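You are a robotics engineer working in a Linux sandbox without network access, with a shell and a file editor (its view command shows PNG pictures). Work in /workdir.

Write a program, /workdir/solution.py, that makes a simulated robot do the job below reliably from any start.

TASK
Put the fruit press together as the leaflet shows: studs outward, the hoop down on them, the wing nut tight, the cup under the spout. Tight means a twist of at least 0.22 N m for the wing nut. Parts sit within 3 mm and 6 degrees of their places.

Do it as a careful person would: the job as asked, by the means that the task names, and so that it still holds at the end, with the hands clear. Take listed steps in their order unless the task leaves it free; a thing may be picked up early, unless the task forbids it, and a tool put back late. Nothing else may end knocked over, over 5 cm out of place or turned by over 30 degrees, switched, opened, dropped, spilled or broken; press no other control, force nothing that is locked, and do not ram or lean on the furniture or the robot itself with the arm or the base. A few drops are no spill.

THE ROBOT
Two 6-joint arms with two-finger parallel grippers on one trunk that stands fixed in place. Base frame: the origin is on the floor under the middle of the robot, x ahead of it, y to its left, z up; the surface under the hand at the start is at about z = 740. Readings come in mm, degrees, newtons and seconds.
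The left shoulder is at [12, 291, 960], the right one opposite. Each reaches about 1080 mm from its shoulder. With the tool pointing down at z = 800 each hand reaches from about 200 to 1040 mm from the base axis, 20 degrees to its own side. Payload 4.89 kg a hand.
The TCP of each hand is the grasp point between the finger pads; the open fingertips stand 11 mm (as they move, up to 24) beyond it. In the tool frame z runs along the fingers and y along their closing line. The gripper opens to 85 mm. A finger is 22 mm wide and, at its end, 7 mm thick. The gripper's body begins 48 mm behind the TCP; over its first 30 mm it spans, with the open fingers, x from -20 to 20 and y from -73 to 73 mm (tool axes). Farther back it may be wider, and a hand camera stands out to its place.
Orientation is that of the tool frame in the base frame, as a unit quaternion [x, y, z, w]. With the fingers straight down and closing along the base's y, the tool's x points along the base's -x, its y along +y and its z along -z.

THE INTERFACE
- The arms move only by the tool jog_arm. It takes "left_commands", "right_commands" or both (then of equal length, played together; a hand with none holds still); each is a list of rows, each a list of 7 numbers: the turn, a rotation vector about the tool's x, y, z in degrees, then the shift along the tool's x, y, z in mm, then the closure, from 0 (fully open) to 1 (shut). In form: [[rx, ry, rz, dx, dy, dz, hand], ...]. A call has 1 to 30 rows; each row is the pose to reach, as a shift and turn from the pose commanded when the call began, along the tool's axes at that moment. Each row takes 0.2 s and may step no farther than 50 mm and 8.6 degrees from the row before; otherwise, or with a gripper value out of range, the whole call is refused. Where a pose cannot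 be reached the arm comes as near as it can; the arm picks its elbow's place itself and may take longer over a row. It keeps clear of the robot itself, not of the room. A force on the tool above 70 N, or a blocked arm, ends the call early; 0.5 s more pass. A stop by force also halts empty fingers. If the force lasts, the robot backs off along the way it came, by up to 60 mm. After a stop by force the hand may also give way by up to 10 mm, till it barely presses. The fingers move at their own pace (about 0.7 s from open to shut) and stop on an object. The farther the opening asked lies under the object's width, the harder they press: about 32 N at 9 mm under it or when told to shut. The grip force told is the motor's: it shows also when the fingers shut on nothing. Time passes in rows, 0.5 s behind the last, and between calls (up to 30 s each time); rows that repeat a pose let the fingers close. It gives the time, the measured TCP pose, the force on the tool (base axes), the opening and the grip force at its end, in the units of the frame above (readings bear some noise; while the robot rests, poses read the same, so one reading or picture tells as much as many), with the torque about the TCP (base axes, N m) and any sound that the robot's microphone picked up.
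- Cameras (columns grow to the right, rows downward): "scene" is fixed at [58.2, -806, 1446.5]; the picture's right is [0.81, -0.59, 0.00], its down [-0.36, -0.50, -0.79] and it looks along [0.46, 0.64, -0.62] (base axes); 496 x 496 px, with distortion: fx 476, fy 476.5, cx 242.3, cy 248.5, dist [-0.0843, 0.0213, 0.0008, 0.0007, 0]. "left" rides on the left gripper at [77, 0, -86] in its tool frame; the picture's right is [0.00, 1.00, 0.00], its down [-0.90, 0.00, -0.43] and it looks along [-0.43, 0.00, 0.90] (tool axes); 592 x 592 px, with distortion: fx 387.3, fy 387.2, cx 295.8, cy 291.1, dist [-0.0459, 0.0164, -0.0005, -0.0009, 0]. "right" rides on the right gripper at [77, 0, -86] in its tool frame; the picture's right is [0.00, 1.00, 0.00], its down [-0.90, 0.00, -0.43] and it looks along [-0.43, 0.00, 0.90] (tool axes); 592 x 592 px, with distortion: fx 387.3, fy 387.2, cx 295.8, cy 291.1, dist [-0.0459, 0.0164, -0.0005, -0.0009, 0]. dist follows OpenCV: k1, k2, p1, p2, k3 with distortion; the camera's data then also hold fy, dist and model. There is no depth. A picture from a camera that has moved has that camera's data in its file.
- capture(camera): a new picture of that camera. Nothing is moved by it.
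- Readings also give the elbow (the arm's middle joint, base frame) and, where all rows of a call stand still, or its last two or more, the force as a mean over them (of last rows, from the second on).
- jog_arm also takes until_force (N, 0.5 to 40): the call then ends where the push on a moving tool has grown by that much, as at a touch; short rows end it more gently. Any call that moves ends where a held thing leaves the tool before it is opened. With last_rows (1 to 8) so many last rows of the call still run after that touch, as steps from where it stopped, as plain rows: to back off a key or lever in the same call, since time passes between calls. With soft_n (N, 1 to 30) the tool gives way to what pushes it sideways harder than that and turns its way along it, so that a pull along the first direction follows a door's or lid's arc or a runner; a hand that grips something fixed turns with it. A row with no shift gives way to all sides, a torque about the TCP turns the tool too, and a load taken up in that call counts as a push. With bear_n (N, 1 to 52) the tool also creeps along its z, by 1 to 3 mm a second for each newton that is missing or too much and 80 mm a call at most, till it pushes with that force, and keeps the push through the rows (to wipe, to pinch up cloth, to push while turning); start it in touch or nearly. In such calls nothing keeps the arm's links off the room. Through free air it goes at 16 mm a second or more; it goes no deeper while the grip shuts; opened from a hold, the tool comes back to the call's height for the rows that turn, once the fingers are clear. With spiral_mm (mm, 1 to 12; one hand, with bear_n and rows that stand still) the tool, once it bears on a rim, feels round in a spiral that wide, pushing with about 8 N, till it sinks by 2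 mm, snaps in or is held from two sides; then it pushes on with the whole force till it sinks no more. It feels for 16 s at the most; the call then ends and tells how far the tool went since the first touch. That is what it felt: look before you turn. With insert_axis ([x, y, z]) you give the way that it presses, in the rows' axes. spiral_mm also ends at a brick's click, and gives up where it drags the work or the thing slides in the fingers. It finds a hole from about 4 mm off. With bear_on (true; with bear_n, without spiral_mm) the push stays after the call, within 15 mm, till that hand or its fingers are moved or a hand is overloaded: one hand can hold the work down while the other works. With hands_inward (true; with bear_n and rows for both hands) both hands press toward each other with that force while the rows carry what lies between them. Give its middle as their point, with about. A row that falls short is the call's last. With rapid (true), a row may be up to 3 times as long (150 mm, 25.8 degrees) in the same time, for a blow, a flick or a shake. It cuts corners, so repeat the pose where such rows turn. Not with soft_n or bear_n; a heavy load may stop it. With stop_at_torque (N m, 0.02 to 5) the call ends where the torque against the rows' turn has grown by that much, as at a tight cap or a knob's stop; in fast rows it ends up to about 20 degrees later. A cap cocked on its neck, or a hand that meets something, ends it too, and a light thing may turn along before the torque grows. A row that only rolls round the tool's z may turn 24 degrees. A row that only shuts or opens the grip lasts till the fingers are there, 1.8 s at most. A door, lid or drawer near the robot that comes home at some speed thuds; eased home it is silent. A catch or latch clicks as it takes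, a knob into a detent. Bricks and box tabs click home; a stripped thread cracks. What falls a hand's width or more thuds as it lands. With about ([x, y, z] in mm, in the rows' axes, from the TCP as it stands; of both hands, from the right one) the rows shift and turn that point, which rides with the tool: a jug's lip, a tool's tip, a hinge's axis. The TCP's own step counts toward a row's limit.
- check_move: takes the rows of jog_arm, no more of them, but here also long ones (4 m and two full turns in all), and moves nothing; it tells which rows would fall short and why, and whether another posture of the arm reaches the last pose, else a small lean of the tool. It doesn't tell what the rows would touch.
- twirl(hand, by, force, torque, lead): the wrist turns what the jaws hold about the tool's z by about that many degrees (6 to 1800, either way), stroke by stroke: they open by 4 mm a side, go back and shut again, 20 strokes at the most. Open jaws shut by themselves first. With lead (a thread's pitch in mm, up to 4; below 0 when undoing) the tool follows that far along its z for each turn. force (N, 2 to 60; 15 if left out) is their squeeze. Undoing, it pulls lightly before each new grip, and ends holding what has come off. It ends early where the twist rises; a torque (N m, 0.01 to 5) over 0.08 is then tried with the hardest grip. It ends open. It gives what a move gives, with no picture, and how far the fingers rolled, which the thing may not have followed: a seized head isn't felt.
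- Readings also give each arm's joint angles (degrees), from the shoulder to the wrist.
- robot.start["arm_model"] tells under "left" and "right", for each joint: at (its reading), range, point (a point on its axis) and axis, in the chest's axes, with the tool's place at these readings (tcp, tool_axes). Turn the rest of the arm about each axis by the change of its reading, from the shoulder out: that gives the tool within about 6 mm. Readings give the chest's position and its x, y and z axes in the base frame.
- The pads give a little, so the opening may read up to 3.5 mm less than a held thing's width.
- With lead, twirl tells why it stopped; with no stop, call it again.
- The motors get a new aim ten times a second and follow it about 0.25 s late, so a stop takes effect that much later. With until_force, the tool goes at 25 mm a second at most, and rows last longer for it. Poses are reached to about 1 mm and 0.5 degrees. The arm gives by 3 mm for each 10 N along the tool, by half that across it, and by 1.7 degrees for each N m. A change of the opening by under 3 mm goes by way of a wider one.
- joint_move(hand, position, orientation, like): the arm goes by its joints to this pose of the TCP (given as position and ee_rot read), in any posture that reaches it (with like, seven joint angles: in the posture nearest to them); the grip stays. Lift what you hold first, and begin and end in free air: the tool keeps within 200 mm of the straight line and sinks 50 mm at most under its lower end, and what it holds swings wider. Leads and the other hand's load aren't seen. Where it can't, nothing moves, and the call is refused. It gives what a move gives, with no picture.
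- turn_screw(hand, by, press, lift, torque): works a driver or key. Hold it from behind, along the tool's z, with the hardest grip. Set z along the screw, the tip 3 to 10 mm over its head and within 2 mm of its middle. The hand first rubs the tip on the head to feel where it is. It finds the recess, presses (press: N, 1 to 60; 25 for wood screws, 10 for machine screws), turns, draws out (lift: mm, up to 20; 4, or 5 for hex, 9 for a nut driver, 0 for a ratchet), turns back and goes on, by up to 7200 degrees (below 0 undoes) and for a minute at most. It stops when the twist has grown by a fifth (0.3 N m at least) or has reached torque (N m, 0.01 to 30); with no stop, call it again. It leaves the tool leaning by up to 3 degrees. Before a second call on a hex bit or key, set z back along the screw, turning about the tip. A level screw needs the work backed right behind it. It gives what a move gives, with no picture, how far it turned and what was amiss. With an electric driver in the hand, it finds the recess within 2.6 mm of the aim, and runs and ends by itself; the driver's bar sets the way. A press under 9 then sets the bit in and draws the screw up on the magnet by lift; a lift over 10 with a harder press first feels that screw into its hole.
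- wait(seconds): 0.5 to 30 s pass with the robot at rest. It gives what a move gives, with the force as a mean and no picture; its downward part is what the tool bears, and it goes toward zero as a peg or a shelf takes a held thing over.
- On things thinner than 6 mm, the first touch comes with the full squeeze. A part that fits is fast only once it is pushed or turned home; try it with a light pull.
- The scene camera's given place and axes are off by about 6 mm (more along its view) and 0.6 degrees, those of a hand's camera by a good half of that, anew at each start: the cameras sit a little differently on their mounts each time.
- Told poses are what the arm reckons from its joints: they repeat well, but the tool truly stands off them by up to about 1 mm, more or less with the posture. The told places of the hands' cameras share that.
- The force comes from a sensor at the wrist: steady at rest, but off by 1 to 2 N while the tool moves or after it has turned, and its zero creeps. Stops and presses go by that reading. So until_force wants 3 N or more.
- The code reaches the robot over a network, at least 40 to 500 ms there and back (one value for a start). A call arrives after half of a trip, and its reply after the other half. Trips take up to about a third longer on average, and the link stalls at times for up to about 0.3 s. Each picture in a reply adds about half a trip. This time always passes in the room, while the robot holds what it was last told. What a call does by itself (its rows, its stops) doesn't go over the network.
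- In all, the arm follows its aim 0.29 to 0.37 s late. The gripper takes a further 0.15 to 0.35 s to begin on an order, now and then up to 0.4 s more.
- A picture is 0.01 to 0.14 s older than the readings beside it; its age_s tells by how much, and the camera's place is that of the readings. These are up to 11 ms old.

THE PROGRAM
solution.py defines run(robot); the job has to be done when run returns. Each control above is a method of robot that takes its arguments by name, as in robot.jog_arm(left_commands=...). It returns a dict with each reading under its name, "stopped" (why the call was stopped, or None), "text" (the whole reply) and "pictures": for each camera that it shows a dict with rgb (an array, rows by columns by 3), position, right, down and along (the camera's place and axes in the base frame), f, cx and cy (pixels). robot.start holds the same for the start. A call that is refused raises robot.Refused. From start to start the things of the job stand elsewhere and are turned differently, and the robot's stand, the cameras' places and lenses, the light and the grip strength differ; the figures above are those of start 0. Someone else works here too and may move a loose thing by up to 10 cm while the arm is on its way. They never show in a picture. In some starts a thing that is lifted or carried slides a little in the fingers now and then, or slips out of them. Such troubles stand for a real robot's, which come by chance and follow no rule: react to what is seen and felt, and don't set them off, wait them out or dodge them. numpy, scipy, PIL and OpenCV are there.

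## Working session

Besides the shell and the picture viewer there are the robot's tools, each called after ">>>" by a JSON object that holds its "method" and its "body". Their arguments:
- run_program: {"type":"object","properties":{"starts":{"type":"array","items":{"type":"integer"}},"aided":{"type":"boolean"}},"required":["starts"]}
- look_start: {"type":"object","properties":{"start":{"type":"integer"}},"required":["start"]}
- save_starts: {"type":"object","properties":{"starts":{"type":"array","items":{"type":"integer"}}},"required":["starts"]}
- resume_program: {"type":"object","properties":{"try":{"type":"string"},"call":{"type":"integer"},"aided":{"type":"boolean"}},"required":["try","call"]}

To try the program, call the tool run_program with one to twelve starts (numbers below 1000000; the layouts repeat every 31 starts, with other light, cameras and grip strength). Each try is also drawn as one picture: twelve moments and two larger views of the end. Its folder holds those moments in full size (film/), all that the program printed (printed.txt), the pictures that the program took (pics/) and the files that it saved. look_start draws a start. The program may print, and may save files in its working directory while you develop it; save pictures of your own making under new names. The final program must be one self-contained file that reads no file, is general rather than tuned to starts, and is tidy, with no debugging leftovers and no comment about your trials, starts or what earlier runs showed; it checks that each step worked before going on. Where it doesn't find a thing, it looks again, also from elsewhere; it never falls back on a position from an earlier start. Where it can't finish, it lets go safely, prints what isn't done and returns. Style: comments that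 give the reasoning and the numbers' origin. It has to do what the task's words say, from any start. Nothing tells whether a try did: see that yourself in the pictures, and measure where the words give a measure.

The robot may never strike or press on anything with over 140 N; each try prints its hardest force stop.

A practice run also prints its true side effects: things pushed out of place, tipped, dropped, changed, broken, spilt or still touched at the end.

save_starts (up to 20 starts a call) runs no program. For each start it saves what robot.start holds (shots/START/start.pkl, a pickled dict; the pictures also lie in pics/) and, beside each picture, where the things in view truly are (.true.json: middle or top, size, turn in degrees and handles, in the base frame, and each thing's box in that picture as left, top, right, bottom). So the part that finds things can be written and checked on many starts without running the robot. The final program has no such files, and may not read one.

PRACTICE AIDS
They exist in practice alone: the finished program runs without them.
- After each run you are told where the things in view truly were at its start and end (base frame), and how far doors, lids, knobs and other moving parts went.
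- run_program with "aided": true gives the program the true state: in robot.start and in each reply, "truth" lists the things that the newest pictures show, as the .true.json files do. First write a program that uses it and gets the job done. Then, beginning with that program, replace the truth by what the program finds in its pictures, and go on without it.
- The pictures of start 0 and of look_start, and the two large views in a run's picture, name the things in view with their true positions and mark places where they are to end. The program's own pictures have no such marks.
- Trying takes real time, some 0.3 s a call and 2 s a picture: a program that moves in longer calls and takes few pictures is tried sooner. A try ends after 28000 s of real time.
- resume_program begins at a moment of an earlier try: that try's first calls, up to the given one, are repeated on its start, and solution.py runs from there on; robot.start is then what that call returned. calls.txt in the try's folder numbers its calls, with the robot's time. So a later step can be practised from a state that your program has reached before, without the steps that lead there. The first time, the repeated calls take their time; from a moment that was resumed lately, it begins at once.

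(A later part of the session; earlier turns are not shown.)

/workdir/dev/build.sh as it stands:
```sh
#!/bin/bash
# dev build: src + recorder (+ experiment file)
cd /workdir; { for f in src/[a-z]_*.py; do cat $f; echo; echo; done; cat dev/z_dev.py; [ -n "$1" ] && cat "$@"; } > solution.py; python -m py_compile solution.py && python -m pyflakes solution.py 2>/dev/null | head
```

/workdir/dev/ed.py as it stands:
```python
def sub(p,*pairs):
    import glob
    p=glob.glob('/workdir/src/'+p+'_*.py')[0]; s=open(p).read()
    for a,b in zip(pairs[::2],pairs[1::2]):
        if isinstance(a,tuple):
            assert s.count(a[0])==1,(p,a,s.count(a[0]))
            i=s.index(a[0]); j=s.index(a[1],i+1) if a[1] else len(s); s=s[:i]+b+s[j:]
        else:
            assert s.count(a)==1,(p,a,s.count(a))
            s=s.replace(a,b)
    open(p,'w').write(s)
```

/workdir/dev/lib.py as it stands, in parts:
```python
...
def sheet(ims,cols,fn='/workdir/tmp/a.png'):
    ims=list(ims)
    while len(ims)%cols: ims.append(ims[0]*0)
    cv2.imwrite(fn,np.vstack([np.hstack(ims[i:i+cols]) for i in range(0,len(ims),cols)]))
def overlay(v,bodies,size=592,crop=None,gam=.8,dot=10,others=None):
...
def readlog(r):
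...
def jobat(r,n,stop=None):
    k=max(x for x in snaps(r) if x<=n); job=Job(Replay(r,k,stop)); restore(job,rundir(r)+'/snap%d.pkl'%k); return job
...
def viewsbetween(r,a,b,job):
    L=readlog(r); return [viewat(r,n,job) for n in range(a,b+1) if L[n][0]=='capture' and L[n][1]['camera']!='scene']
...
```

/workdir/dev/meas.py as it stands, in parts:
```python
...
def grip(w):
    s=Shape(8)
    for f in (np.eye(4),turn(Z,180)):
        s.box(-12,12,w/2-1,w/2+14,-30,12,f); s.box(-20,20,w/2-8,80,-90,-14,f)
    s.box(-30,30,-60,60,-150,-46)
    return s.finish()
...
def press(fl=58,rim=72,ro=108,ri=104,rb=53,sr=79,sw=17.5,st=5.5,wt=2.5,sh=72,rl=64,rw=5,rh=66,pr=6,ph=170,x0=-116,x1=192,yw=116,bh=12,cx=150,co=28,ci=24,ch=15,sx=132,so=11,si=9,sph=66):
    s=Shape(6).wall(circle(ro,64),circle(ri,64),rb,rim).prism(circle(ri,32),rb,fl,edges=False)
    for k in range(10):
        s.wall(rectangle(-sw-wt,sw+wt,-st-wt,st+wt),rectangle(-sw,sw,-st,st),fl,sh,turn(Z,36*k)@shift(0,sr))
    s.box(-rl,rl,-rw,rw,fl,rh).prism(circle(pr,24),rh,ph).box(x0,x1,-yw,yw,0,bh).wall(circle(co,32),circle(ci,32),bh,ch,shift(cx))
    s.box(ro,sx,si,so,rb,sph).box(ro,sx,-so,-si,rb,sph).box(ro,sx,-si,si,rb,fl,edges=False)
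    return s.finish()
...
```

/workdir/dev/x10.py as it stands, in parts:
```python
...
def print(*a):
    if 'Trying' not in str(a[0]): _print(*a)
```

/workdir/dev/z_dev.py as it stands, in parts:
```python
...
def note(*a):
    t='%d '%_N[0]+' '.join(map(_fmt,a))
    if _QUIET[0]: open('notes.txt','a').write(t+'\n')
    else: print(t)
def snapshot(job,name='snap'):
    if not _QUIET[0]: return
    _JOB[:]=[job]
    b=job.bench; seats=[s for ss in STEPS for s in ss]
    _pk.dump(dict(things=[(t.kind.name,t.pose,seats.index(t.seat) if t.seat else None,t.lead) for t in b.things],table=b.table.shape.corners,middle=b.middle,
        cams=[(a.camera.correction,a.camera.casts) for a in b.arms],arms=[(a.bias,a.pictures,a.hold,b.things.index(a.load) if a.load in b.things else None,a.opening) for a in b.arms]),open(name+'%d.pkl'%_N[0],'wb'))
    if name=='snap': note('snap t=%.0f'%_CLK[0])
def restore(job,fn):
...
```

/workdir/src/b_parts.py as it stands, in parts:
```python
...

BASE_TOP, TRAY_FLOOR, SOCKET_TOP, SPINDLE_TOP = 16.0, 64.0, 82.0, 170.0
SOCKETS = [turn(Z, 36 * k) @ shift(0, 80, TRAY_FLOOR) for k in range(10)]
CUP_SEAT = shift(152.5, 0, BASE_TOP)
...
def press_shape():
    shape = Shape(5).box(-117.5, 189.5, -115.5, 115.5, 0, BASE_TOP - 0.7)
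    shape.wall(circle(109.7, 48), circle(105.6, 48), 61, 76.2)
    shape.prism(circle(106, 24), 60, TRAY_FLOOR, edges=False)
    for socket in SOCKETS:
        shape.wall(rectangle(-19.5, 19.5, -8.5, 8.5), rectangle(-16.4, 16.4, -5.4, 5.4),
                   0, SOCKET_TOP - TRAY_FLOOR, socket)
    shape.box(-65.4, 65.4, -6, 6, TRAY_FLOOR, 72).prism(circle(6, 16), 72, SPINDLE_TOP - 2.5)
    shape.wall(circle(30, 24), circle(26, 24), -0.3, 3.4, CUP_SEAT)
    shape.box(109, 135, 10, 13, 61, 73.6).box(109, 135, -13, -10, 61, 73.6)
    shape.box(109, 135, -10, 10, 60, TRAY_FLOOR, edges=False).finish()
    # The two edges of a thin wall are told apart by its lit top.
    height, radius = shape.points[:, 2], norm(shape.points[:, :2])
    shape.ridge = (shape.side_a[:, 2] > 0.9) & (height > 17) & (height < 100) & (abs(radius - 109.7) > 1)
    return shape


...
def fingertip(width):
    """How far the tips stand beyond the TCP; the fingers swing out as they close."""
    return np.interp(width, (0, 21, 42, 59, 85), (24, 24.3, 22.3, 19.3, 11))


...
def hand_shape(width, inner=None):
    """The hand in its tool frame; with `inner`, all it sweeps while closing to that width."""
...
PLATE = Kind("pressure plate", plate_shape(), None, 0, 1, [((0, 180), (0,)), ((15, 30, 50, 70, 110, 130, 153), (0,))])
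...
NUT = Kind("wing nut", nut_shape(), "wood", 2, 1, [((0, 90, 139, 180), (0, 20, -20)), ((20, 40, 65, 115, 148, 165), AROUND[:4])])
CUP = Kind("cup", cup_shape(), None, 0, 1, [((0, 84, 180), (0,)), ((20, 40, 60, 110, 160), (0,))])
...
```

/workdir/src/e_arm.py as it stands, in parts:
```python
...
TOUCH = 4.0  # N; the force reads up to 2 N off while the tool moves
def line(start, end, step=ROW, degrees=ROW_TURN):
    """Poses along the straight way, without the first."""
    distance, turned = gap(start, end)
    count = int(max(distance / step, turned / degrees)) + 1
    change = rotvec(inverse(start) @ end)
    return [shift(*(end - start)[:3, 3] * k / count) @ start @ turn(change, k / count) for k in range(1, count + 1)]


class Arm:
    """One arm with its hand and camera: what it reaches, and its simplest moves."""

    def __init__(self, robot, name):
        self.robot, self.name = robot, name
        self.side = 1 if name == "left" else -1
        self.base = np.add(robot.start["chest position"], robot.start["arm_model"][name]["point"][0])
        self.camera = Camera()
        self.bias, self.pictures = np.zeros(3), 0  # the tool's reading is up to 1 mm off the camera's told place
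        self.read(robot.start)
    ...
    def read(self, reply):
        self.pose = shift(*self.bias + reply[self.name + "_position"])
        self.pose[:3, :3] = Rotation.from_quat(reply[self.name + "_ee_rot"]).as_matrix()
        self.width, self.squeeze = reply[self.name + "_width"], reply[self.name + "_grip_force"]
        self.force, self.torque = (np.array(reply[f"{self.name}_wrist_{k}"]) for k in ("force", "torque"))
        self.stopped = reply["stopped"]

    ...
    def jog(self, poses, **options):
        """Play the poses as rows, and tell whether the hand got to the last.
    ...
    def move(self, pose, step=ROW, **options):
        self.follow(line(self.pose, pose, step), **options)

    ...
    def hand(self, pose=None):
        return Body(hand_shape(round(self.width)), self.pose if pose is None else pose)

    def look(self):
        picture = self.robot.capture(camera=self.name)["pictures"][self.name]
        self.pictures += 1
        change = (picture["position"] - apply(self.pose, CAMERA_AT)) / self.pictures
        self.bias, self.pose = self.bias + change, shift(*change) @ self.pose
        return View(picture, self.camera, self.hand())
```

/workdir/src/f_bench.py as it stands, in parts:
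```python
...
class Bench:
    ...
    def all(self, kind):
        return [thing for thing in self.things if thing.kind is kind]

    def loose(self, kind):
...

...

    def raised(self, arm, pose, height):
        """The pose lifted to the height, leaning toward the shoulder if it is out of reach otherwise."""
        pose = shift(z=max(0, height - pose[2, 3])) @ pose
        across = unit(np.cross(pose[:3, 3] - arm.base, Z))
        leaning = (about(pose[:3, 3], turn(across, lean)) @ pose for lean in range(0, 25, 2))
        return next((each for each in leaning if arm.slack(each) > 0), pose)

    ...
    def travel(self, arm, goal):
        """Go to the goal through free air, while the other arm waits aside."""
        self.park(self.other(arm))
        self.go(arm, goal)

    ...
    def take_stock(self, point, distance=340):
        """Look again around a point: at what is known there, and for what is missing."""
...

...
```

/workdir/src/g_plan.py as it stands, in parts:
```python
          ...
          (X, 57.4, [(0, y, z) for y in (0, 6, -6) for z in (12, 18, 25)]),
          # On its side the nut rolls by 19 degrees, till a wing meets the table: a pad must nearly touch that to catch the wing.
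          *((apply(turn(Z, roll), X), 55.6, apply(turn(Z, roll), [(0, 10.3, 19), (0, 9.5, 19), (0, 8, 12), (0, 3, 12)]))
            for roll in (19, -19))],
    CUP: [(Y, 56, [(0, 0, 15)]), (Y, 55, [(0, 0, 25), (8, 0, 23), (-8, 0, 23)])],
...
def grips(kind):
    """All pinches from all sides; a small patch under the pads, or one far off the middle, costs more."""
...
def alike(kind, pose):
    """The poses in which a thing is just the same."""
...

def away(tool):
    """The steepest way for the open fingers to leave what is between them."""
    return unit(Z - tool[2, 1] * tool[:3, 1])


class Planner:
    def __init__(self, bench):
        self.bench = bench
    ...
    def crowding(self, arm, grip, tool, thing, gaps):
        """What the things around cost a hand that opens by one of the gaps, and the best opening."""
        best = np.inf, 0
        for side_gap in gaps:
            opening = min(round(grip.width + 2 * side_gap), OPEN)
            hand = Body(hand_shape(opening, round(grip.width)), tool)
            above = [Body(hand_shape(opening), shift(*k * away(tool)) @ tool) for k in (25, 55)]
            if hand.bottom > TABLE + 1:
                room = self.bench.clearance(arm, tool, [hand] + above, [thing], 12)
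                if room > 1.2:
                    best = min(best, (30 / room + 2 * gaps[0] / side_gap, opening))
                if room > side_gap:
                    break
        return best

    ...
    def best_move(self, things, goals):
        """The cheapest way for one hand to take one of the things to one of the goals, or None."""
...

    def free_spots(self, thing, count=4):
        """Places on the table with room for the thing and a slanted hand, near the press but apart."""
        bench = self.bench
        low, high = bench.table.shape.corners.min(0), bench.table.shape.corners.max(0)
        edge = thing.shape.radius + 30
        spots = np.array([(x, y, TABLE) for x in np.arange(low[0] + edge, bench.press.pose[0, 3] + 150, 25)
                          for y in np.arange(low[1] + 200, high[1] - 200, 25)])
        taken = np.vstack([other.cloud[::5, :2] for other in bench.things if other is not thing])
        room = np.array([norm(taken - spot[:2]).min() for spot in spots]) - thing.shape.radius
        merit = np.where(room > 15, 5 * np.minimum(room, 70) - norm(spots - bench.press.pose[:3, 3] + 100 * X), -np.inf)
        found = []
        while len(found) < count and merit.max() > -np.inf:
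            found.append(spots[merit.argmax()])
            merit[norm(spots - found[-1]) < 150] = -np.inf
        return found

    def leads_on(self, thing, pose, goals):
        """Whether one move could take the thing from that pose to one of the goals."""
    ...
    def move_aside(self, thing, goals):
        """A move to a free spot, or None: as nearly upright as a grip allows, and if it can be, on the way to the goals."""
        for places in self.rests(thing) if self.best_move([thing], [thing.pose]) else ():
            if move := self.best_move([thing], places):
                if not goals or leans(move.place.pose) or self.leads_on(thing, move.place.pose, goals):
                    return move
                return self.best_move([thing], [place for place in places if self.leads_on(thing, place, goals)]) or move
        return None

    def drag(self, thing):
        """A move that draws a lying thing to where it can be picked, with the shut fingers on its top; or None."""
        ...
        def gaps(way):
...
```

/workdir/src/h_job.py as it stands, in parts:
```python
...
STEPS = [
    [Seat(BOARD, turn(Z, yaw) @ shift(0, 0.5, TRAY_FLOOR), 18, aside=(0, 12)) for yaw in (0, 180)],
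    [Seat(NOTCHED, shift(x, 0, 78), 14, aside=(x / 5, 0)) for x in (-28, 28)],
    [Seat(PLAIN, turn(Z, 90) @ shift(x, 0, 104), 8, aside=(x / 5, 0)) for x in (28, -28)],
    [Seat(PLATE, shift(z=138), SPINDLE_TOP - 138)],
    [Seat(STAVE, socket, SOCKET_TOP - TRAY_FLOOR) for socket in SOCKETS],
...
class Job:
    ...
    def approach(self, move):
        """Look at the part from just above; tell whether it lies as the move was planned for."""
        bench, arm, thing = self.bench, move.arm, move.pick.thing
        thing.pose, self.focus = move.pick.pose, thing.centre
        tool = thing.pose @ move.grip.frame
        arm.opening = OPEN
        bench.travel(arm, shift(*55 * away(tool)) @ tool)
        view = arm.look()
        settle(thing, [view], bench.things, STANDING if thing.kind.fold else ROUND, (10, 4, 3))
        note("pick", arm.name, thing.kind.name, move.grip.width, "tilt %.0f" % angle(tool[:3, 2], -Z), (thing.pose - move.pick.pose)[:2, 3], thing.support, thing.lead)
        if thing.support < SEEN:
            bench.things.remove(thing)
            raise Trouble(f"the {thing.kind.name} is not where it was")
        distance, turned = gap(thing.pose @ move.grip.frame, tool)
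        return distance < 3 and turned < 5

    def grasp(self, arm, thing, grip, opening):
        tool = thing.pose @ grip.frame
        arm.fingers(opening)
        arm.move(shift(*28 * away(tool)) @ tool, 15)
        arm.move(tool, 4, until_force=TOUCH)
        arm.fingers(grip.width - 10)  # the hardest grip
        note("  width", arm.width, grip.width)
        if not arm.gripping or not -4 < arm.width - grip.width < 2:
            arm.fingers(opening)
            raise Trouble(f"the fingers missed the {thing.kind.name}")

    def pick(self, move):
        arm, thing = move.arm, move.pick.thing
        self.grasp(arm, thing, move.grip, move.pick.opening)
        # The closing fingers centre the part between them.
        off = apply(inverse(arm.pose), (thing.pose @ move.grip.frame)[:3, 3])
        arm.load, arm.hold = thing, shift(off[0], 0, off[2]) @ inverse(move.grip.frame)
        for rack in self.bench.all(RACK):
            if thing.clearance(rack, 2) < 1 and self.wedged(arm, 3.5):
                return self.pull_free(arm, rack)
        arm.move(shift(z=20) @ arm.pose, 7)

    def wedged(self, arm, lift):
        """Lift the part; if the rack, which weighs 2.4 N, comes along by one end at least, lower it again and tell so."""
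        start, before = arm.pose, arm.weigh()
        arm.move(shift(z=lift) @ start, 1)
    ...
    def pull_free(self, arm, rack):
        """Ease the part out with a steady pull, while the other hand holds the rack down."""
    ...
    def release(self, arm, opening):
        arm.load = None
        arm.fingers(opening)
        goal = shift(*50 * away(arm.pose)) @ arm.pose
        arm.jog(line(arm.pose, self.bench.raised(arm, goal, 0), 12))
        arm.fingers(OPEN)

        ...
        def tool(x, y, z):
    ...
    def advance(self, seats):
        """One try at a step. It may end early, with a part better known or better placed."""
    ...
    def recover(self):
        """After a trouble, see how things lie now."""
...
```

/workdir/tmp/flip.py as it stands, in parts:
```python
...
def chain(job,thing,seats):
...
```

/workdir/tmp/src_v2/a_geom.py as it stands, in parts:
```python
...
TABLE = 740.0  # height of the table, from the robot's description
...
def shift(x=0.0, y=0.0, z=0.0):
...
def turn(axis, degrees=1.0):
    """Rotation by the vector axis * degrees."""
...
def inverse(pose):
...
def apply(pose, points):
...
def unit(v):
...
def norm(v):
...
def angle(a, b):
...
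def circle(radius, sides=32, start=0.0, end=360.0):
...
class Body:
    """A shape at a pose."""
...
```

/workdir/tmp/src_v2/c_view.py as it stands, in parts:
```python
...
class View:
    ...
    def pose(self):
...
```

```bash
cd /workdir; cat > dev/br.sh <<'E'
#!/bin/bash
# brief notes
for d in /workdir/runs/$1*; do echo "== ${d##*start}"; grep -vE "snap|  load|  press|studied" $d/notes.txt | sed 's/array//g; s/missing \[\]//; s/half-round //; s/pressure //; s/wing //; s/the .* arm stopped short: //; s/; the comm.*//; s/[][(),]//g; s/\.[0-9][0-9] *0\.00$//; s/  */ /g' | sed "s/'//g" | cut -c1-90 | head -${2:-70} | tr '\n' ';'; echo; done
E
chmod +x dev/br.sh; dev/br.sh 034
```

```text
== 1118
43 gather ;46 pick right nut 57.40 tilt 45 0.1 0.3 0;50 width 58.10 57.40;65 gather nut 518. -275. 753. -0.3 0.9 -0. 0.67 ;65 START nut -0.3 0.9 -0. ;74 pick right nut 55.60 tilt 46 -0.2 0.1 0;78 width 56.80 55.60;79 aside 398 -75 740 0 0 1;95 UPRIGHT nut;95 cannot put plate;98 pick left plate 32 tilt 0 1 0.5 0;102 width 30.80 32;106 tip 170.00 -1 0 0.1;115 gather plate 772. 423. 749. 0. -0. 1. 0.75 ;115 cannot put plate;117 pick left plate 32 tilt 0 0.1 0.3 0;121 width 29.70 32;124 tip 170.00 -1 0 0.1;133 gather plate 808. 408. 749. -0. -0. 1. 0.79 ;133 cannot put plate;135 pick left plate 32 tilt 0 0.5 0.3 0;139 width 31.20 32;142 STOPPED stopped in row 4 left hand: the held thing left the tool;142 TROUBLE in put stopped in row 4 left hand: the held thing left the tool;148 gather missing plate 1;148 START plate ;148 no move plate;186 gather missing plate 1;186 no move plate;222 gather missing plate 1;222 no move plate;255 gather missing plate 1;257 pick right board 61.80 tilt 60 0.8 0.7 0;261 width 62.00 61.80;277 gather board 735. -599. 774. 0.1 -0.9 0.3 0.45 missing plate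 1;277 cannot put board;279 pick right board 29.40 tilt 0 0.5 0.7 0;283 width 29.90 29.40;286 TROUBLE in put None;298 gather missing plate 1;298 START board -0. 0. 1. 0.1 -0.9 0.3;305 gone board 735.1 -599.2 773.6 0.33;305 gather missing plate 1 board 1;305 no move board;338 gather board 418. -552. 754. -0. 0. 1. 0.66 missing plate 1 half-round board 1;338 no move board;378 gather board 418. -552. 754. -0. 0. 1. 0.64 half-round board 735. -600. 773. 0.1 -0.9 ;385 gather missing plate 1;385 cannot put nut;387 pick right nut 24.60 tilt 15 -0.2 -0.1 0;387 TROUBLE in put the nut is not where it was;393 gather nut 421. -141. 755. 0. 0. 1. 0.7 missing plate 1;393 START nut 0. 0. 1.;400 gather missing plate 1;400 UPRIGHT nut;401 END real 3938 cpu 2549 clock 1266;
== 1119
43 gather ;45 pick right nut 57.40 tilt 45 -0.4 -0.6 0;49 width 58.10 57.40;64 gather nut 698. -328. 752. 0.3 0.9 -0. 0.71 ;64 START nut 0.3 0.9 -0. ;72 pick right nut 55.60 tilt 1 0.4 -0.2 0;76 width 56.30 55.60;77 aside 576.4 -129.3 747.2 0 -0.6 0.8;78 STOPPED stopped in row 10 right hand: the held thing left the tool;78 TROUBLE stopped in row 10 right hand: the held thing left the tool;85 gather nut 573. -312. 752. -0.3 0.9 0. 0.71 ;109 pick right nut 55.60 tilt 46 0.8 0.5 0;113 width 56.70 55.60;114 aside 569 -125 740 0 0 1;129 UPRIGHT nut;129 cannot put plate;133 pick left plate 32 tilt 0 -0.5 -0.2 0;137 width 31.80 32;139 STOPPED stopped in row 7 left hand: the held thing left the tool;139 TROUBLE in put stopped in row 7 left hand: the held thing left the tool;145 gather plate 611. 25. 749. -0. 0. 1. 0.76 ;145 START plate -0. 0. 1.;151 UPRIGHT plate;154 pick right board 61.80 tilt 60 1.3 -0.3 0;158 width 61.90 61.80;160 STOPPED stopped in row 1 right hand: the held thing left the tool;160 TROUBLE in put stopped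 in row 1 right hand: the held thing left the tool;167 gather board 678. -485. 754. 0. -0. 1. 0.77 ;167 START board 0. -0. 1. 0. -0. 1.;173 UPRIGHT board;173 cannot put nut;176 pick right nut 24.60 tilt 0 0.5 -1.2 0;180 width 24.80 24.60;182 STOPPED stopped in row 11 right hand: the held thing left the tool;182 TROUBLE in put stopped in row 11 right hand: the held thing left the tool;188 gather nut 652. -141. 754. 0. -0. 1. 0.73 ;188 START nut 0. -0. 1.;195 UPRIGHT nut;196 END real 509 cpu 63 clock 436;
== 1120
43 gather ;45 pick right nut 57.40 tilt 45 -0.2 0.5 0;49 width 58.10 57.40;64 gather nut 602. -71. 752. 0.3 0.9 -0. 0.63 ;64 START nut 0.3 0.9 -0. ;64 no move nut;107 gather nut 602. -71. 753. 0.3 0.9 -0.1 0.66 ;118 pick left nut 55.60 tilt 2 0.4 -0.8 0;122 width 48.00 55.60;123 TROUBLE the fingers missed the nut;136 pick right nut 55.60 tilt 4 -0.3 -0.2 0;140 width 42.00 55.60;141 TROUBLE the fingers missed the nut;150 gone nut 614.3 -63.6 750.9 0.17;150 gather nut 620. -79. 755. 0. -0. 1. 0.63 ;156 UPRIGHT nut;156 cannot put plate;160 pick left plate 32 tilt 0 -0.3 -1.5 0;164 width 30.70 32;167 tip 170.00 1 0 0.1;176 gather plate 666. -3. 780. 0.1 0.9 0.3 0.86 ;180 pick left plate 80 tilt 11 -0.5 -0.4 0;184 width 79.90 80;200 gather plate 830. 382. 749. 0. -0. -1. 0.81 ;200 START plate 0. -0. -1.;209 pick left plate 80 tilt 0 -0.2 -0.1 0;213 width 77.30 80;214 aside 808 350 758 0 0 -1;230 pick left plate 80 tilt 0 0.4 -0.1 0;234 width 79.70 80;235 aside 808 350 758 0 0 -1;252 pick left plate 80 tilt 0 0.2 -0.1 0;256 width 78.70 80;257 aside 808 350 758 0 0 -1;274 pick left plate 80 tilt 0 0.1 -0.2 0;278 width 78.70 80;279 aside 808 350 758 0 0 -1;296 pick left plate 80 tilt 0 0.3 -0.1 0;300 width 79.70 80;301 aside 808 350 758 0 0 -1;318 pick left plate 80 tilt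 0 0.2 -0.1 0;322 width 77.30 80;323 aside 808 350 758 0 0 -1;340 pick left plate 80 tilt 0 0.3 -0.3 0;344 width 79.70 80;345 aside 808 350 758 0 0 -1;356 pick right board 61.80 tilt 60 1 -0.7 0;358 TROUBLE in put None;367 START board -0. 0. 1. 0. -0. 1.;374 UPRIGHT board;374 cannot put nut;376 pick right nut 24.60 tilt 0 -0.6 0.7 0;380 width 24.70 24.60;383 tip 170.00 1 0 0.1;394 gather nut 654. 121. 761. 0.7 0. 0.7 0.68 ;394 START nut 0.7 0. 0.7;403 pick left nut 24.60 tilt 12 -0.3 0 0;407 width 24.70 24.60;408 aside 773 225 740 0 0 1;423 UPRIGHT nut;424 END real 1226 cpu 186 clock 1018;
== 1121
43 gather ;45 pick right nut 57.40 tilt 45 -0.1 0.3 0;49 width 58.10 57.40;65 gather nut 600. -343. 752. 0.3 0.9 -0. 0.68 ;65 START nut 0.3 0.9 -0. ;74 pick right nut 55.60 tilt 44 -1 0.2 0;78 width 56.90 55.60;79 aside 646 -498 740 0 0 1;94 UPRIGHT nut;94 cannot put plate;98 pick right plate 32 tilt 0 -0.2 0.4 0;102 width 29.50 32;104 STOPPED stopped in row 14 right hand: the held thing left the tool;104 TROUBLE in put stopped in row 14 right hand: the held thing left the tool;111 gather plate 390. -113. 749. 0. -0. 1. 0.83 ;111 START plate 0. -0. 1.;118 UPRIGHT plate;118 cannot put board;121 pick right board 29.40 tilt 0 0.4 0.1 0;125 width 30.00 29.40;127 TROUBLE in put None;140 START board 0. 0. 1. -0. -0. 1.;146 UPRIGHT board;146 cannot put nut;148 pick right nut 24.60 tilt 0 -0.2 0.3 0;152 width 24.70 24.60;156 tip 170.00 -1 0 0.1;166 gather nut 567. -27. 770. -0. 0. 1. 0.74 ;166 START nut -0. 0. 1.;166 no move nut;211 gather missing nut 1;211 no move nut;249 gather missing nut 1;249 no move nut;281 gather missing nut 1;282 END real 1367 cpu 524 clock 772;
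== 1130
44 gather ;44 cannot put nut;46 pick right nut 24.60 tilt 0 0.5 0.7 0;50 width 24.80 24.60;53 tip 170.00 1 0 0.1;63 gather nut 699. -4. 769. -0. -0. 1. 0.69 ;63 START nut -0. -0. 1.;63 no move nut;106 gather nut 699. -4. 769. -0. -0. 1. 0.68 ;106 no move nut;149 gather nut 699. -4. 770. -0. -0. 1. 0.7 ;149 no move nut;189 gather missing nut 1;189 cannot put plate;194 pick left plate 32 tilt 0 -0.6 -0.7 0;198 width 32.00 32;200 tip 170.00 1 0 0.1;210 gather plate 673. -3. 756. 0.4 0.1 -0.9 0.56 missing nut 1;210 START plate 0.4 0.1 -0.9;217 gather missing nut 1;223 pick left plate 32 tilt 30 -1.2 -0.9 0;227 width 32.00 32;228 aside 783 350 740 0 0 1;232 TROUBLE the plate has shifted in the hand;248 gather nut 713. -7. 770. -0. -0. 1. 0.68 ;255 UPRIGHT plate;255 cannot put board;257 pick right board 29.40 tilt 0 0 -0.1 0;261 width 29.90 29.40;263 TROUBLE in put None;276 START board -0. 0. 1. 0. 0. 1.;282 UPRIGHT board;282 cannot put nut;282 START nut 0. -0. 1.;282 no move nut;322 gather missing nut 1;322 no move nut;360 gather nut 713. -8. 768. -0. -0. 1. 0.66 ;360 no move nut;400 gather nut 713. -8. 769. -0. -0. 1. 0.67 ;402 END real 2072 cpu 967 clock 1096;
```

```bash
cd /workdir && cat > tmp/q.py <<'E'
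exec(open('dev/lib.py').read())
ims=[]
for r,a,b in (('034_start1130',57,63),('034_start1121',160,166)):
    job=jobat(r,b); nut=job.bench.all(NUT)[0]; print((inverse(job.bench.press.pose)@nut.pose).round(2))
    for v in viewsbetween(r,a,b,job): ims.append(overlay(v,[nut],400,crop=(*nut.centre,120),dot=8))
    P=job.planner; t=time.time(); m=P.best_move([nut],[nut.pose]); print(m and (m.cost,m.grip.width),time.time()-t)
r='034_start1118'; job=jobat(r,148)
for v in viewsbetween(r,143,148,job): ims.append(overlay(v,[],400))
sheet(ims,3)
L=readlog(r); print([ (t['name'],t.get('middle')) for n in range(143,256) for t in L[n][2].get('truth',[]) if 'plate' in t['name']][:3])
E
python tmp/q.py
```

```text
[[  -1.      0.     -0.02   58.77]
 [  -0.     -1.     -0.02 -103.09]
 [  -0.02   -0.02    1.     14.57]
 [   0.      0.      0.      1.  ]]
None 4.946099281311035
[[ -0.86   0.51  -0.   -61.89]
 [ -0.51  -0.86  -0.   -93.95]
 [ -0.     0.     1.    15.45]
 [  0.     0.     0.     1.  ]]
None 5.475110769271851
[]
```

View /workdir/tmp/a.png

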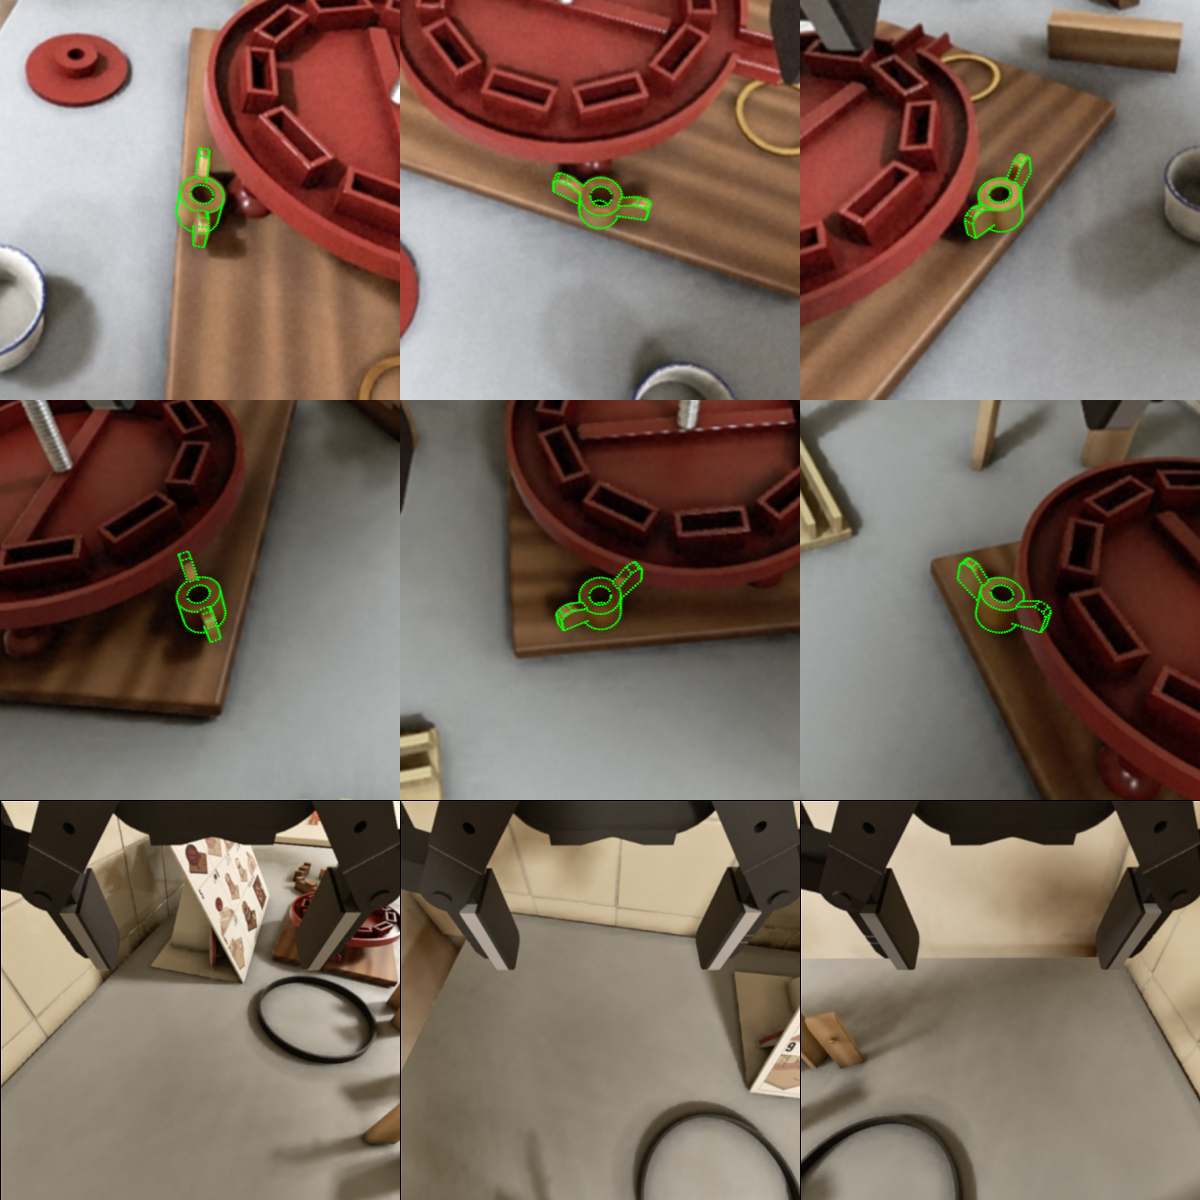

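```bash
cd /workdir && cat > tmp/e.py <<'E'
exec(open('dev/ed.py').read())
sub('g','''def away(tool):
    """The steepest way for the open fingers to leave what is between them."""
    return unit(Z - tool[2, 1] * tool[:3, 1])


''','',
'shift(*k * away(tool)) @ tool) for k in (25, 55)]','self.bench.drawn_back(tool, k)) for k in (25, 55)]',
'(0, 10.3, 19), (0, 9.5, 19)','(0, 10.3, 19)',
'def free_spots(self, thing, count=4):','def free_spots(self, thing, count=5):',
'''        """A move to a free spot, or None: as nearly upright as a grip allows, and if it can be, on the way to the goals."""''',
'''        """A move to a free spot, or None: as nearly upright as a grip allows, and if it can be, to where the next move gets further."""''',
'''                return self.best_move([thing], [place for place in places if self.leads_on(thing, place, goals)]) or move
''','''                return self.best_move([thing], [place for place in places if self.leads_on(thing, place, goals)]) or move
            goals = goals + places
''')
sub('e','''class Arm:
''','''def away(tool):
    """The steepest way for the open fingers to leave what is between them."""
    return unit(Z - tool[2, 1] * tool[:3, 1])


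class Arm:
''')
sub('f','''    def raised(self, arm, pose, height):
''','''    def under_tray(self, points):
        """How far the tray overhangs the points; below 0, how far they are clear of it."""
        points = apply(inverse(self.press.pose), points)
        return TRAY_RADIUS - norm(points[points[:, 2] < TRAY_FLOOR - 4, :2]).min(initial=np.inf)

    def drawn_back(self, tool, distance):
        """The pose so far along the fingers' way in and out: the steepest, but lengthwise by the tray's overhang."""
        low = self.under_tray(apply(tool, [fingertip(0) * Z])) > -28
        return shift(*distance * (-tool[:3, 2] if low else away(tool))) @ tool

    def raised(self, arm, pose, height):
''')
sub('b','BASE_TOP, TRAY_FLOOR, SOCKET_TOP, SPINDLE_TOP = 16.0, 64.0, 82.0, 170.0','BASE_TOP, TRAY_FLOOR, SOCKET_TOP, SPINDLE_TOP, TRAY_RADIUS = 16.0, 64.0, 82.0, 170.0, 109.7',
'circle(109.7, 48)','circle(TRAY_RADIUS, 48)','abs(radius - 109.7)','abs(radius - TRAY_RADIUS)')
sub('h','bench.travel(arm, shift(*55 * away(tool)) @ tool)','bench.travel(arm, bench.drawn_back(tool, 55))',
'arm.move(shift(*28 * away(tool)) @ tool, 15)','arm.move(self.bench.drawn_back(tool, 28), 15)',
'''        goal = shift(*50 * away(arm.pose)) @ arm.pose
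        arm.jog(line(arm.pose, self.bench.raised(arm, goal, 0), 12))
''','''        arm.jog(line(arm.pose, self.bench.raised(arm, self.bench.drawn_back(arm.pose, 50), 0), 12))
''',
'''                return self.pull_free(arm, rack)
        arm.move(shift(z=20) @ arm.pose, 7)
''','''                return self.pull_free(arm, rack)
        outward = unit((thing.centre - self.bench.press.pose[:3, 3]) * (1, 1, 0))
        while self.bench.under_tray(np.vstack([thing.cloud, arm.hand().cloud])) > -4:
            arm.move(shift(*10 * outward + Z) @ arm.pose, 5, until_force=2 * TOUCH)
        arm.move(shift(z=20) @ arm.pose, 7)
''')
E
python tmp/e.py; cat > tmp/q.py <<'E'
exec(open('tmp/flip.py').read().split("if __name__")[0])
for r,b in (('034_start1130',63),('034_start1130',282),('034_start1121',166),('034_start1120',64)):
    job=jobat(r,b); nut=job.bench.all(NUT)[0]; print(r,chain(job,nut,STEPS[6]))
job=jobat('034_start1120',230); t=job.bench.all(PLATE)[0]; print(chain(job,t,STEPS[3]))
print([round(job.bench.under_tray(apply(job.bench.press.pose@CUP_SEAT@turn(Z,y)@g.frame,[24*Z]))) for g in grips(CUP)[::6] for y in (0,180)])
E
python tmp/q.py
```

```text
034_start1130 l w57.4 31/30 -> SEAT c49 3s
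034_start1130 l w57.4 45/45 -> SEAT c63 4s
034_start1121 r w24.6 45/45 -> SEAT c52 3s
034_start1120 NONE 2s
l w80 15/15 -> 180 c30 12s | l w80 60/55 -> 65 c68 1s | l w32 0/0 -> SEAT c25 0s
[-46, -40, -43, -43, -40, -46, -47, -39, -46, -39, -44, -42, -41, -45, -39, -47, -39, -46, -54, -31, -55, -31, -53, -33, -50, -36, -38, -48, -35, -51, -32, -54, -31, -55, -32, -54]
```

```bash
cd /workdir && cat > tmp/q.py <<'E'
exec(open('tmp/flip.py').read().split("if __name")[0])
for r,b in (('034_start1120',64),('034_start1120',114),('034_start1120',134),('034_start1119',72),('034_start1119',85),('034_start1119',107),('034_start1118',73),('034_start1121',73),('033_start1121',90),('033_start1120',92)):
    job=jobat(r,b); nut=job.bench.all(NUT)[0]; P=job.planner; bs=[]
    for g in grips(NUT)[::2]:
      for p in alike(NUT,nut.pose):
        f=p@g.frame
        if g.width==55.6 and abs(f[2,1])<.1 and angle(f[:3,2],-Z)<50:
            h=Body(hand_shape(65,56),f).bottom-TABLE
            if h>-.5: bs.append('%d:%.1f'%(angle(f[:3,2],-Z),h))
    print(r,b,'%.1f'%(nut.bottom-TABLE),np.degrees(np.arcsin(nut.pose[2,[0,2]])).round(1),bs,chain(job,nut,STEPS[6]))
E
python tmp/q.py
```

```text
034_start1120 64 -0.8 [17.6 -2.1] ['2:-0.1', '17:-0.4', '47:-0.2'] NONE 3s
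034_start1120 114 -0.0 [17.5 -0.6] ['1:0.9', '15:0.4', '45:0.5'] NONE 3s
034_start1120 134 -0.1 [-17.6  -3.6] ['3:0.5', '18:0.4', '48:0.6'] NONE 2s
034_start1119 72 -0.3 [18.3 -0.8] ['1:1.2', '15:0.7', '45:0.8'] r w0 0/0 -> 91 c2 1s | r w0 0/0 -> 91 c2 1s | r w0 0/0 -> 91 c2 1s | r w0 0/0 -> 91 c2 1s | r w0 0/0 -> 91 c2 1s
034_start1119 85 -0.4 [-19.7   0.6] ['0:1.3', '14:0.9', '44:0.9'] r w0 0/0 -> 89 c2 0s | r w0 0/0 -> 89 c2 1s | r w0 0/0 -> 89 c2 1s | r w0 0/0 -> 89 c2 1s | r w0 0/0 -> 89 c2 1s
034_start1119 107 -0.2 [-18.6  -0.9] ['1:1.4', '15:1.0', '45:1.1'] r w55.6 46/45 -> SEAT c79 0s
034_start1118 73 0.5 [-19.  -1.] ['15:-0.5', '0:2.4', '14:-0.1', '15:1.9', '45:2.0'] r w55.6 46/45 -> SEAT c67 0s
034_start1121 73 0.1 [18.4  0.7] ['0:1.8', '14:1.4', '44:1.5'] r w55.6 44/45 -> SEAT c74 0s
033_start1121 90 0.0 [18.  -1.1] ['1:1.2', '16:0.8', '46:0.9'] r w0 0/0 -> 91 c2 1s | r w0 0/0 -> 91 c2 1s | r w0 0/0 -> 91 c2 1s | r w0 0/0 -> 91 c2 1s | r w0 0/0 -> 91 c2 1s
033_start1120 92 0.6 [18.3 -1.2] ['1:2.0', '13:-0.4', '16:1.6', '46:1.7'] r w55.6 46/45 -> SEAT c70 0s
```

```bash
cd /workdir && cat > tmp/e.py <<'E'
exec(open('dev/ed.py').read())
sub('g','''            if hand.bottom > TABLE + 1:
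''','''            grazing = max(0, TABLE + 1 - hand.bottom)  # the arm gives, so a millimetre costs the table only 2 N
            if grazing < 1.5:
''','2 * gaps[0] / side_gap, opening','2 * gaps[0] / side_gap + 20 * grazing, opening',
'rolls by 19 degrees','rolls by 18 degrees','for roll in (19, -19)','for roll in (18.4, -18.4)')
E
python tmp/e.py; python tmp/q.py
```

```text
034_start1120 64 -0.8 [17.6 -2.1] ['2:0.3', '17:0.0', '47:0.2'] r w55.6 47/45 -> SEAT c97 0s
034_start1120 114 -0.0 [17.5 -0.6] ['1:1.3', '15:0.8', '45:0.9'] r w55.6 46/45 -> SEAT c81 0s
034_start1120 134 -0.1 [-17.6  -3.6] ['3:0.9', '18:0.8', '48:1.0'] r w55.6 49/45 -> SEAT c82 0s
034_start1119 72 -0.3 [18.3 -0.8] ['0:1.6', '15:1.2', '45:1.3'] r w55.6 46/45 -> SEAT c73 0s
034_start1119 85 -0.4 [-19.7   0.6] ['1:0.9', '14:0.5', '44:0.5'] r w0 0/0 -> 89 c2 0s | r w55.6 44/45 -> SEAT c82 0s
034_start1119 107 -0.2 [-18.6  -0.9] ['0:1.5', '15:1.1', '45:1.2'] r w55.6 46/45 -> SEAT c78 0s
034_start1118 73 0.5 [-19.  -1.] ['1:1.9', '15:1.5', '45:1.6'] r w55.6 46/45 -> SEAT c67 0s
034_start1121 73 0.1 [18.4  0.7] ['14:-0.4', '0:2.2', '14:1.9', '44:1.9'] r w55.6 44/45 -> SEAT c74 0s
033_start1121 90 0.0 [18.  -1.1] ['1:1.6', '16:1.2', '46:1.3'] r w55.6 46/45 -> SEAT c67 0s
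033_start1120 92 0.6 [18.3 -1.2] ['16:-0.4', '1:2.4', '13:0.0', '16:2.0', '46:2.1'] r w55.6 46/45 -> SEAT c70 0s
```

```bash
cd /workdir && cat dev/xr.py; cat tmp/resume.txt; head -3 runs/034_start1120/calls.txt; sed -n 228,233p runs/034_start1120/calls.txt; ls runs/034_start1120/snap*
```

```text
class _Enough(BaseException): pass
def experiment(robot):
    """resume: /workdir/tmp/resume.txt has lines 'run call limit'; the one whose clock matches is used"""
    best=[]
    for l in open('/workdir/tmp/resume.txt'):
        r,n,lim=l.split(); f=open(f'/workdir/runs/{r}/log.pkl','rb'); k=-1
        while k<int(n):
            e=_pk.load(f); k+=not isinstance(e[2],str)
            if not isinstance(e[2],str) and 'clock' in e[2]: c=e[2]['clock']
        best.append((abs(c-robot.start['clock']),r,n,int(lim)))
    _,r,n,lim=min(best); job=Job(robot); restore(job,f'/workdir/runs/{r}/snap{n}.pkl'); job.bench.explore=lambda:None; job.bench.surveys=1
    adv=job.advance
    def advance(seats):
        if _N[0]>lim: raise Trouble('enough')
        return adv(seats)
    job.advance=advance; rec=job.recover; job.recover=lambda:_N[0]>lim or rec()
    globals()['Job']=lambda robot:job
    _run(robot)
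022_start125 309 90
022_start130 590 400
022_start143 458 70
1 0.1 s capture
2 0.3 s capture
3 0.6 s capture
228 573.9 s jog_arm
229 575.4 s jog_arm
230 575.5 s capture
231 576.6 s jog_arm
232 578.0 s jog_arm
233 580.7 s jog_arm
runs/034_start1120/snap107.pkl
runs/034_start1120/snap114.pkl
runs/034_start1120/snap134.pkl
runs/034_start1120/snap150.pkl
runs/034_start1120/snap156.pkl
runs/034_start1120/snap176.pkl
runs/034_start1120/snap200.pkl
runs/034_start1120/snap207.pkl
runs/034_start1120/snap221.pkl
runs/034_start1120/snap227.pkl
runs/034_start1120/snap243.pkl
runs/034_start1120/snap249.pkl
runs/034_start1120/snap265.pkl
runs/034_start1120/snap272.pkl
runs/034_start1120/snap287.pkl
runs/034_start1120/snap293.pkl
runs/034_start1120/snap309.pkl
runs/034_start1120/snap315.pkl
runs/034_start1120/snap331.pkl
runs/034_start1120/snap338.pkl
runs/034_start1120/snap353.pkl
runs/034_start1120/snap367.pkl
runs/034_start1120/snap374.pkl
runs/034_start1120/snap394.pkl
runs/034_start1120/snap400.pkl
runs/034_start1120/snap416.pkl
runs/034_start1120/snap43.pkl
runs/034_start1120/snap64.pkl
```

```bash
cd /workdir && cat > dev/xs.py <<'E'
def experiment(robot):
    best=[]
    for l in open('/workdir/tmp/resume.txt'):
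        r,n,lim=l.split(); f=open(f'/workdir/runs/{r}/log.pkl','rb'); k=-1
        while k<int(n):
            e=_pk.load(f); k+=not isinstance(e[2],str)
            if not isinstance(e[2],str) and 'clock' in e[2]: c=e[2]['clock']
        best.append((abs(c-robot.start['clock']),r,n,lim))
    _,r,n,kind=min(best); kind=globals()[kind]; job=Job(robot); restore(job,f'/workdir/runs/{r}/snap{n}.pkl'); b=job.bench; P=job.planner; b.surveys=1
    seats=[s for ss in STEPS for s in ss if s.kind is kind][:1]; job.focus=b.press.centre
    def choose(seats):
        for t in b.loose(kind):
            if not t.stands: return P.move_aside(t,[]) or P.drag(t),None
        return None,None
    job.choose=choose; n=0
    while n<14:
        try:
            snapshot(job)
            if sum(t.stands for t in b.loose(kind))==kind.count:
                b.take_stock(job.focus,260)
                if sum(t.stands for t in b.loose(kind))==kind.count: note('UPRIGHT',kind.name); break
            n+={None:1,3:14}[job.advance(seats)]
        except Trouble as t: note('TROUBLE',t); P.failures.append(job.move); job.recover(); n+=1
_lf=Job.lay_flat
def _lf2(s,arm):
    z=arm.pose[2,3]; _lf(s,arm); note('  layflat',arm.pose[2,3]-z,arm.stopped,arm.force); arm.look()
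Job.lay_flat=_lf2
E
printf '034_start1120 227 PLATE\n033_start1118 459 BOARD\n034_start1130 63 NUT\n034_start1121 166 NUT\n031_start1125 190 PLATE\n' > tmp/resume.txt; ls runs/033_start1118/snap45* runs/034_start1130/snap63* runs/034_start1121/snap166* runs/031_start1125/snap1[89]*; dev/build.sh dev/xs.py
```

```text
runs/031_start1125/snap190.pkl
runs/033_start1118/snap452.pkl
runs/033_start1118/snap459.pkl
runs/034_start1121/snap166.pkl
runs/034_start1130/snap63.pkl
```

>>> {"method": "resume_program", "body": {"try": "034_start1120", "call": 227, "aided": true}}

```text
start 1120: the program ran to its end; ended at 698 s after 53 calls; force stops 0; side effects: none; picture: runs/035_start1120/film.png
truly, at the start (base frame, mm): press base middle [789.0, 20.0, 825.0], turned -87.0 degrees; basket stave middle [619.0, 196.0, 789.0], turned 80.0 degrees; basket stave middle [528.0, 390.0, 789.0], turned -57.0 degrees; basket stave middle [561.0, 552.0, 789.0], turned 129.0 degrees; basket stave middle [881.0, 216.0, 789.0], turned -44.0 degrees; basket stave middle [834.0, 504.0, 789.0], turned -158.0 degrees; basket stave middle [629.0, 553.0, 789.0], turned -92.0 degrees; basket stave middle [712.0, 519.0, 789.0], turned -26.0 degrees; basket stave middle [538.0, 257.0, 789.0], turned 17.0 degrees; basket stave middle [781.0, 521.0, 789.0], turned -101.0 degrees; basket stave middle [696.0, 226.0, 789.0], turned 95.0 degrees; iron hoop middle [814.0, 365.0, 748.0], turned -88.0 degrees; half round board middle [566.0, -213.0, 754.0], turned 83.0 degrees; notched block middle [839.0, -202.0, 757.0], turned -65.0 degrees; plain block middle [885.0, -341.0, 757.0], turned 162.0 degrees; half round board middle [696.0, -267.0, 754.0], turned -67.0 degrees
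truly, at the end (base frame, mm): press base middle [789.0, 20.0, 825.0], turned -87.0 degrees; basket stave middle [619.0, 196.0, 789.0], turned 80.0 degrees; basket stave middle [528.0, 390.0, 789.0], turned -57.0 degrees; basket stave middle [561.0, 552.0, 789.0], turned 129.0 degrees; basket stave middle [881.0, 216.0, 789.0], turned -44.0 degrees; basket stave middle [834.0, 504.0, 789.0], turned -158.0 degrees; basket stave middle [629.0, 553.0, 789.0], turned -92.0 degrees; basket stave middle [712.0, 519.0, 789.0], turned -26.0 degrees; basket stave middle [538.0, 257.0, 789.0], turned 17.0 degrees; basket stave middle [781.0, 521.0, 789.0], turned -101.0 degrees; basket stave middle [696.0, 226.0, 789.0], turned 95.0 degrees; iron hoop middle [814.0, 365.0, 748.0], turned -88.0 degrees; half round board middle [566.0, -213.0, 754.0], turned 83.0 degrees; plain block middle [885.0, -341.0, 757.0], turned 162.0 degrees; half round board middle [696.0, -267.0, 754.0], turned -67.0 degrees; notched block middle [565.0, -385.0, 757.0], turned 45.0 degrees
```

>>> {"method": "resume_program", "body": {"try": "034_start1130", "call": 63, "aided": true}}

```text
start 1130: the program ran to its end; ended at 230 s after 35 calls; force stops 0; side effects: none; picture: runs/036_start1130/film.png
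truly, at the start (base frame, mm): press base middle [800.0, 28.0, 825.0], turned -85.0 degrees; basket stave middle [517.0, 355.0, 789.0], turned -145.0 degrees; basket stave middle [577.0, 579.0, 789.0], turned 113.0 degrees; basket stave middle [853.0, 506.0, 789.0], turned -115.0 degrees; basket stave middle [531.0, 298.0, 789.0], turned -22.0 degrees; basket stave middle [548.0, 214.0, 789.0], turned 7.0 degrees; basket stave middle [713.0, 232.0, 789.0], turned -94.0 degrees; basket stave middle [645.0, 582.0, 789.0], turned -37.0 degrees; basket stave middle [801.0, 239.0, 789.0], turned 106.0 degrees; basket stave middle [799.0, 533.0, 789.0], turned -43.0 degrees; basket stave middle [526.0, 463.0, 789.0], turned -67.0 degrees; iron hoop middle [795.0, 365.0, 748.0], turned -90.0 degrees; half round board middle [566.0, -204.0, 754.0], turned -85.0 degrees; notched block middle [928.0, -263.0, 757.0], turned 13.0 degrees; plain block middle [743.0, -200.0, 757.0], turned -66.0 degrees; half round board middle [637.0, -377.0, 754.0], turned 5.0 degrees
truly, at the end (base frame, mm): press base middle [800.0, 28.0, 825.0], turned -85.0 degrees; basket stave middle [517.0, 355.0, 789.0], turned -145.0 degrees; basket stave middle [577.0, 579.0, 789.0], turned 113.0 degrees; basket stave middle [853.0, 506.0, 789.0], turned -115.0 degrees; basket stave middle [531.0, 298.0, 789.0], turned -22.0 degrees; basket stave middle [548.0, 214.0, 789.0], turned 7.0 degrees; basket stave middle [713.0, 232.0, 789.0], turned -94.0 degrees; basket stave middle [645.0, 582.0, 789.0], turned -37.0 degrees; basket stave middle [801.0, 239.0, 789.0], turned 106.0 degrees; basket stave middle [799.0, 533.0, 789.0], turned -43.0 degrees; basket stave middle [526.0, 463.0, 789.0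], turned -67.0 degrees; iron hoop middle [795.0, 365.0, 748.0], turned -90.0 degrees; half round board middle [566.0, -204.0, 754.0], turned -85.0 degrees; notched block middle [928.0, -263.0, 757.0], turned 13.0 degrees; plain block middle [743.0, -200.0, 757.0], turned -66.0 degrees; half round board middle [637.0, -377.0, 754.0], turned 5.0 degrees
```

```bash
cd /workdir; dev/br.sh 035; dev/br.sh 036
```

```text
== 1120
8 pick left plate 80 tilt 15 0.2 -0.1 0;12 width 78.70 80;13 aside 933 575 758 0 0 -1;31 pick left plate 80 tilt 61 -0.4 -0.8 0;35 width 79.70 80;36 aside 925.9 579.1 776.3 -0.9 0 0.4;43 layflat -19.50 None 2.1 -2.5 -0.8;53 UPRIGHT plate;53 END real 157 cpu 29 clock 698;
== 1130
13 pick left nut 57.40 tilt 31 -1.6 -1 0;17 width 58.00 57.40;19 aside 798 350 740 0 0 1;35 UPRIGHT nut;35 END real 106 cpu 18 clock 229;
```

```bash
cd /workdir && sed -n 1,40p src/a_geom.py; grep -n "DEV\|note(\|snapshot\|DEBUG" src/*.py | grep -v "^\S* *note(" | cut -c1-150; nproc; free -g
```

```text
import collections
import functools
import itertools

import cv2
import numpy as np
from scipy.optimize import least_squares
from scipy.spatial.transform import Rotation

# Lengths are in mm, angles in degrees; a pose is a 4 x 4 matrix in the base frame.
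TABLE = 740.0  # height of the table, from the robot's description
X, Y, Z = np.eye(3)
HANDS = ("left", "right")


class Trouble(Exception):
    """A step did not work out; the caller looks again and retries."""


# --------------------------------------------------------------------------
# Poses
# --------------------------------------------------------------------------

def shift(x=0.0, y=0.0, z=0.0):
    pose = np.eye(4)
    pose[:3, 3] = x, y, z
    return pose


def turn(axis, degrees=1.0):
    """Rotation by the vector axis * degrees."""
    pose = np.eye(4)
    pose[:3, :3] = cv2.Rodrigues(np.radians(np.asarray(axis, float) * degrees))[0]
    return pose


def inverse(pose):
    out = np.eye(4)
    out[:3, :3] = pose[:3, :3].T
    out[:3, 3] = -pose[:3, :3].T @ pose[:3, 3]
src/d_find.py:105:        self.debug = DEBUG  # DEV
src/d_find.py:146:        self.debug.append((thing, weakest, witnesses))  # DEV
src/f_bench.py:228:        n = len(self.things)  # DEV
src/h_job.py:514:                snapshot(self)
2
               total        used        free      shared  buff/cache   available
Mem:               3           0           3           0           0           3
Swap:              0           0           0
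```

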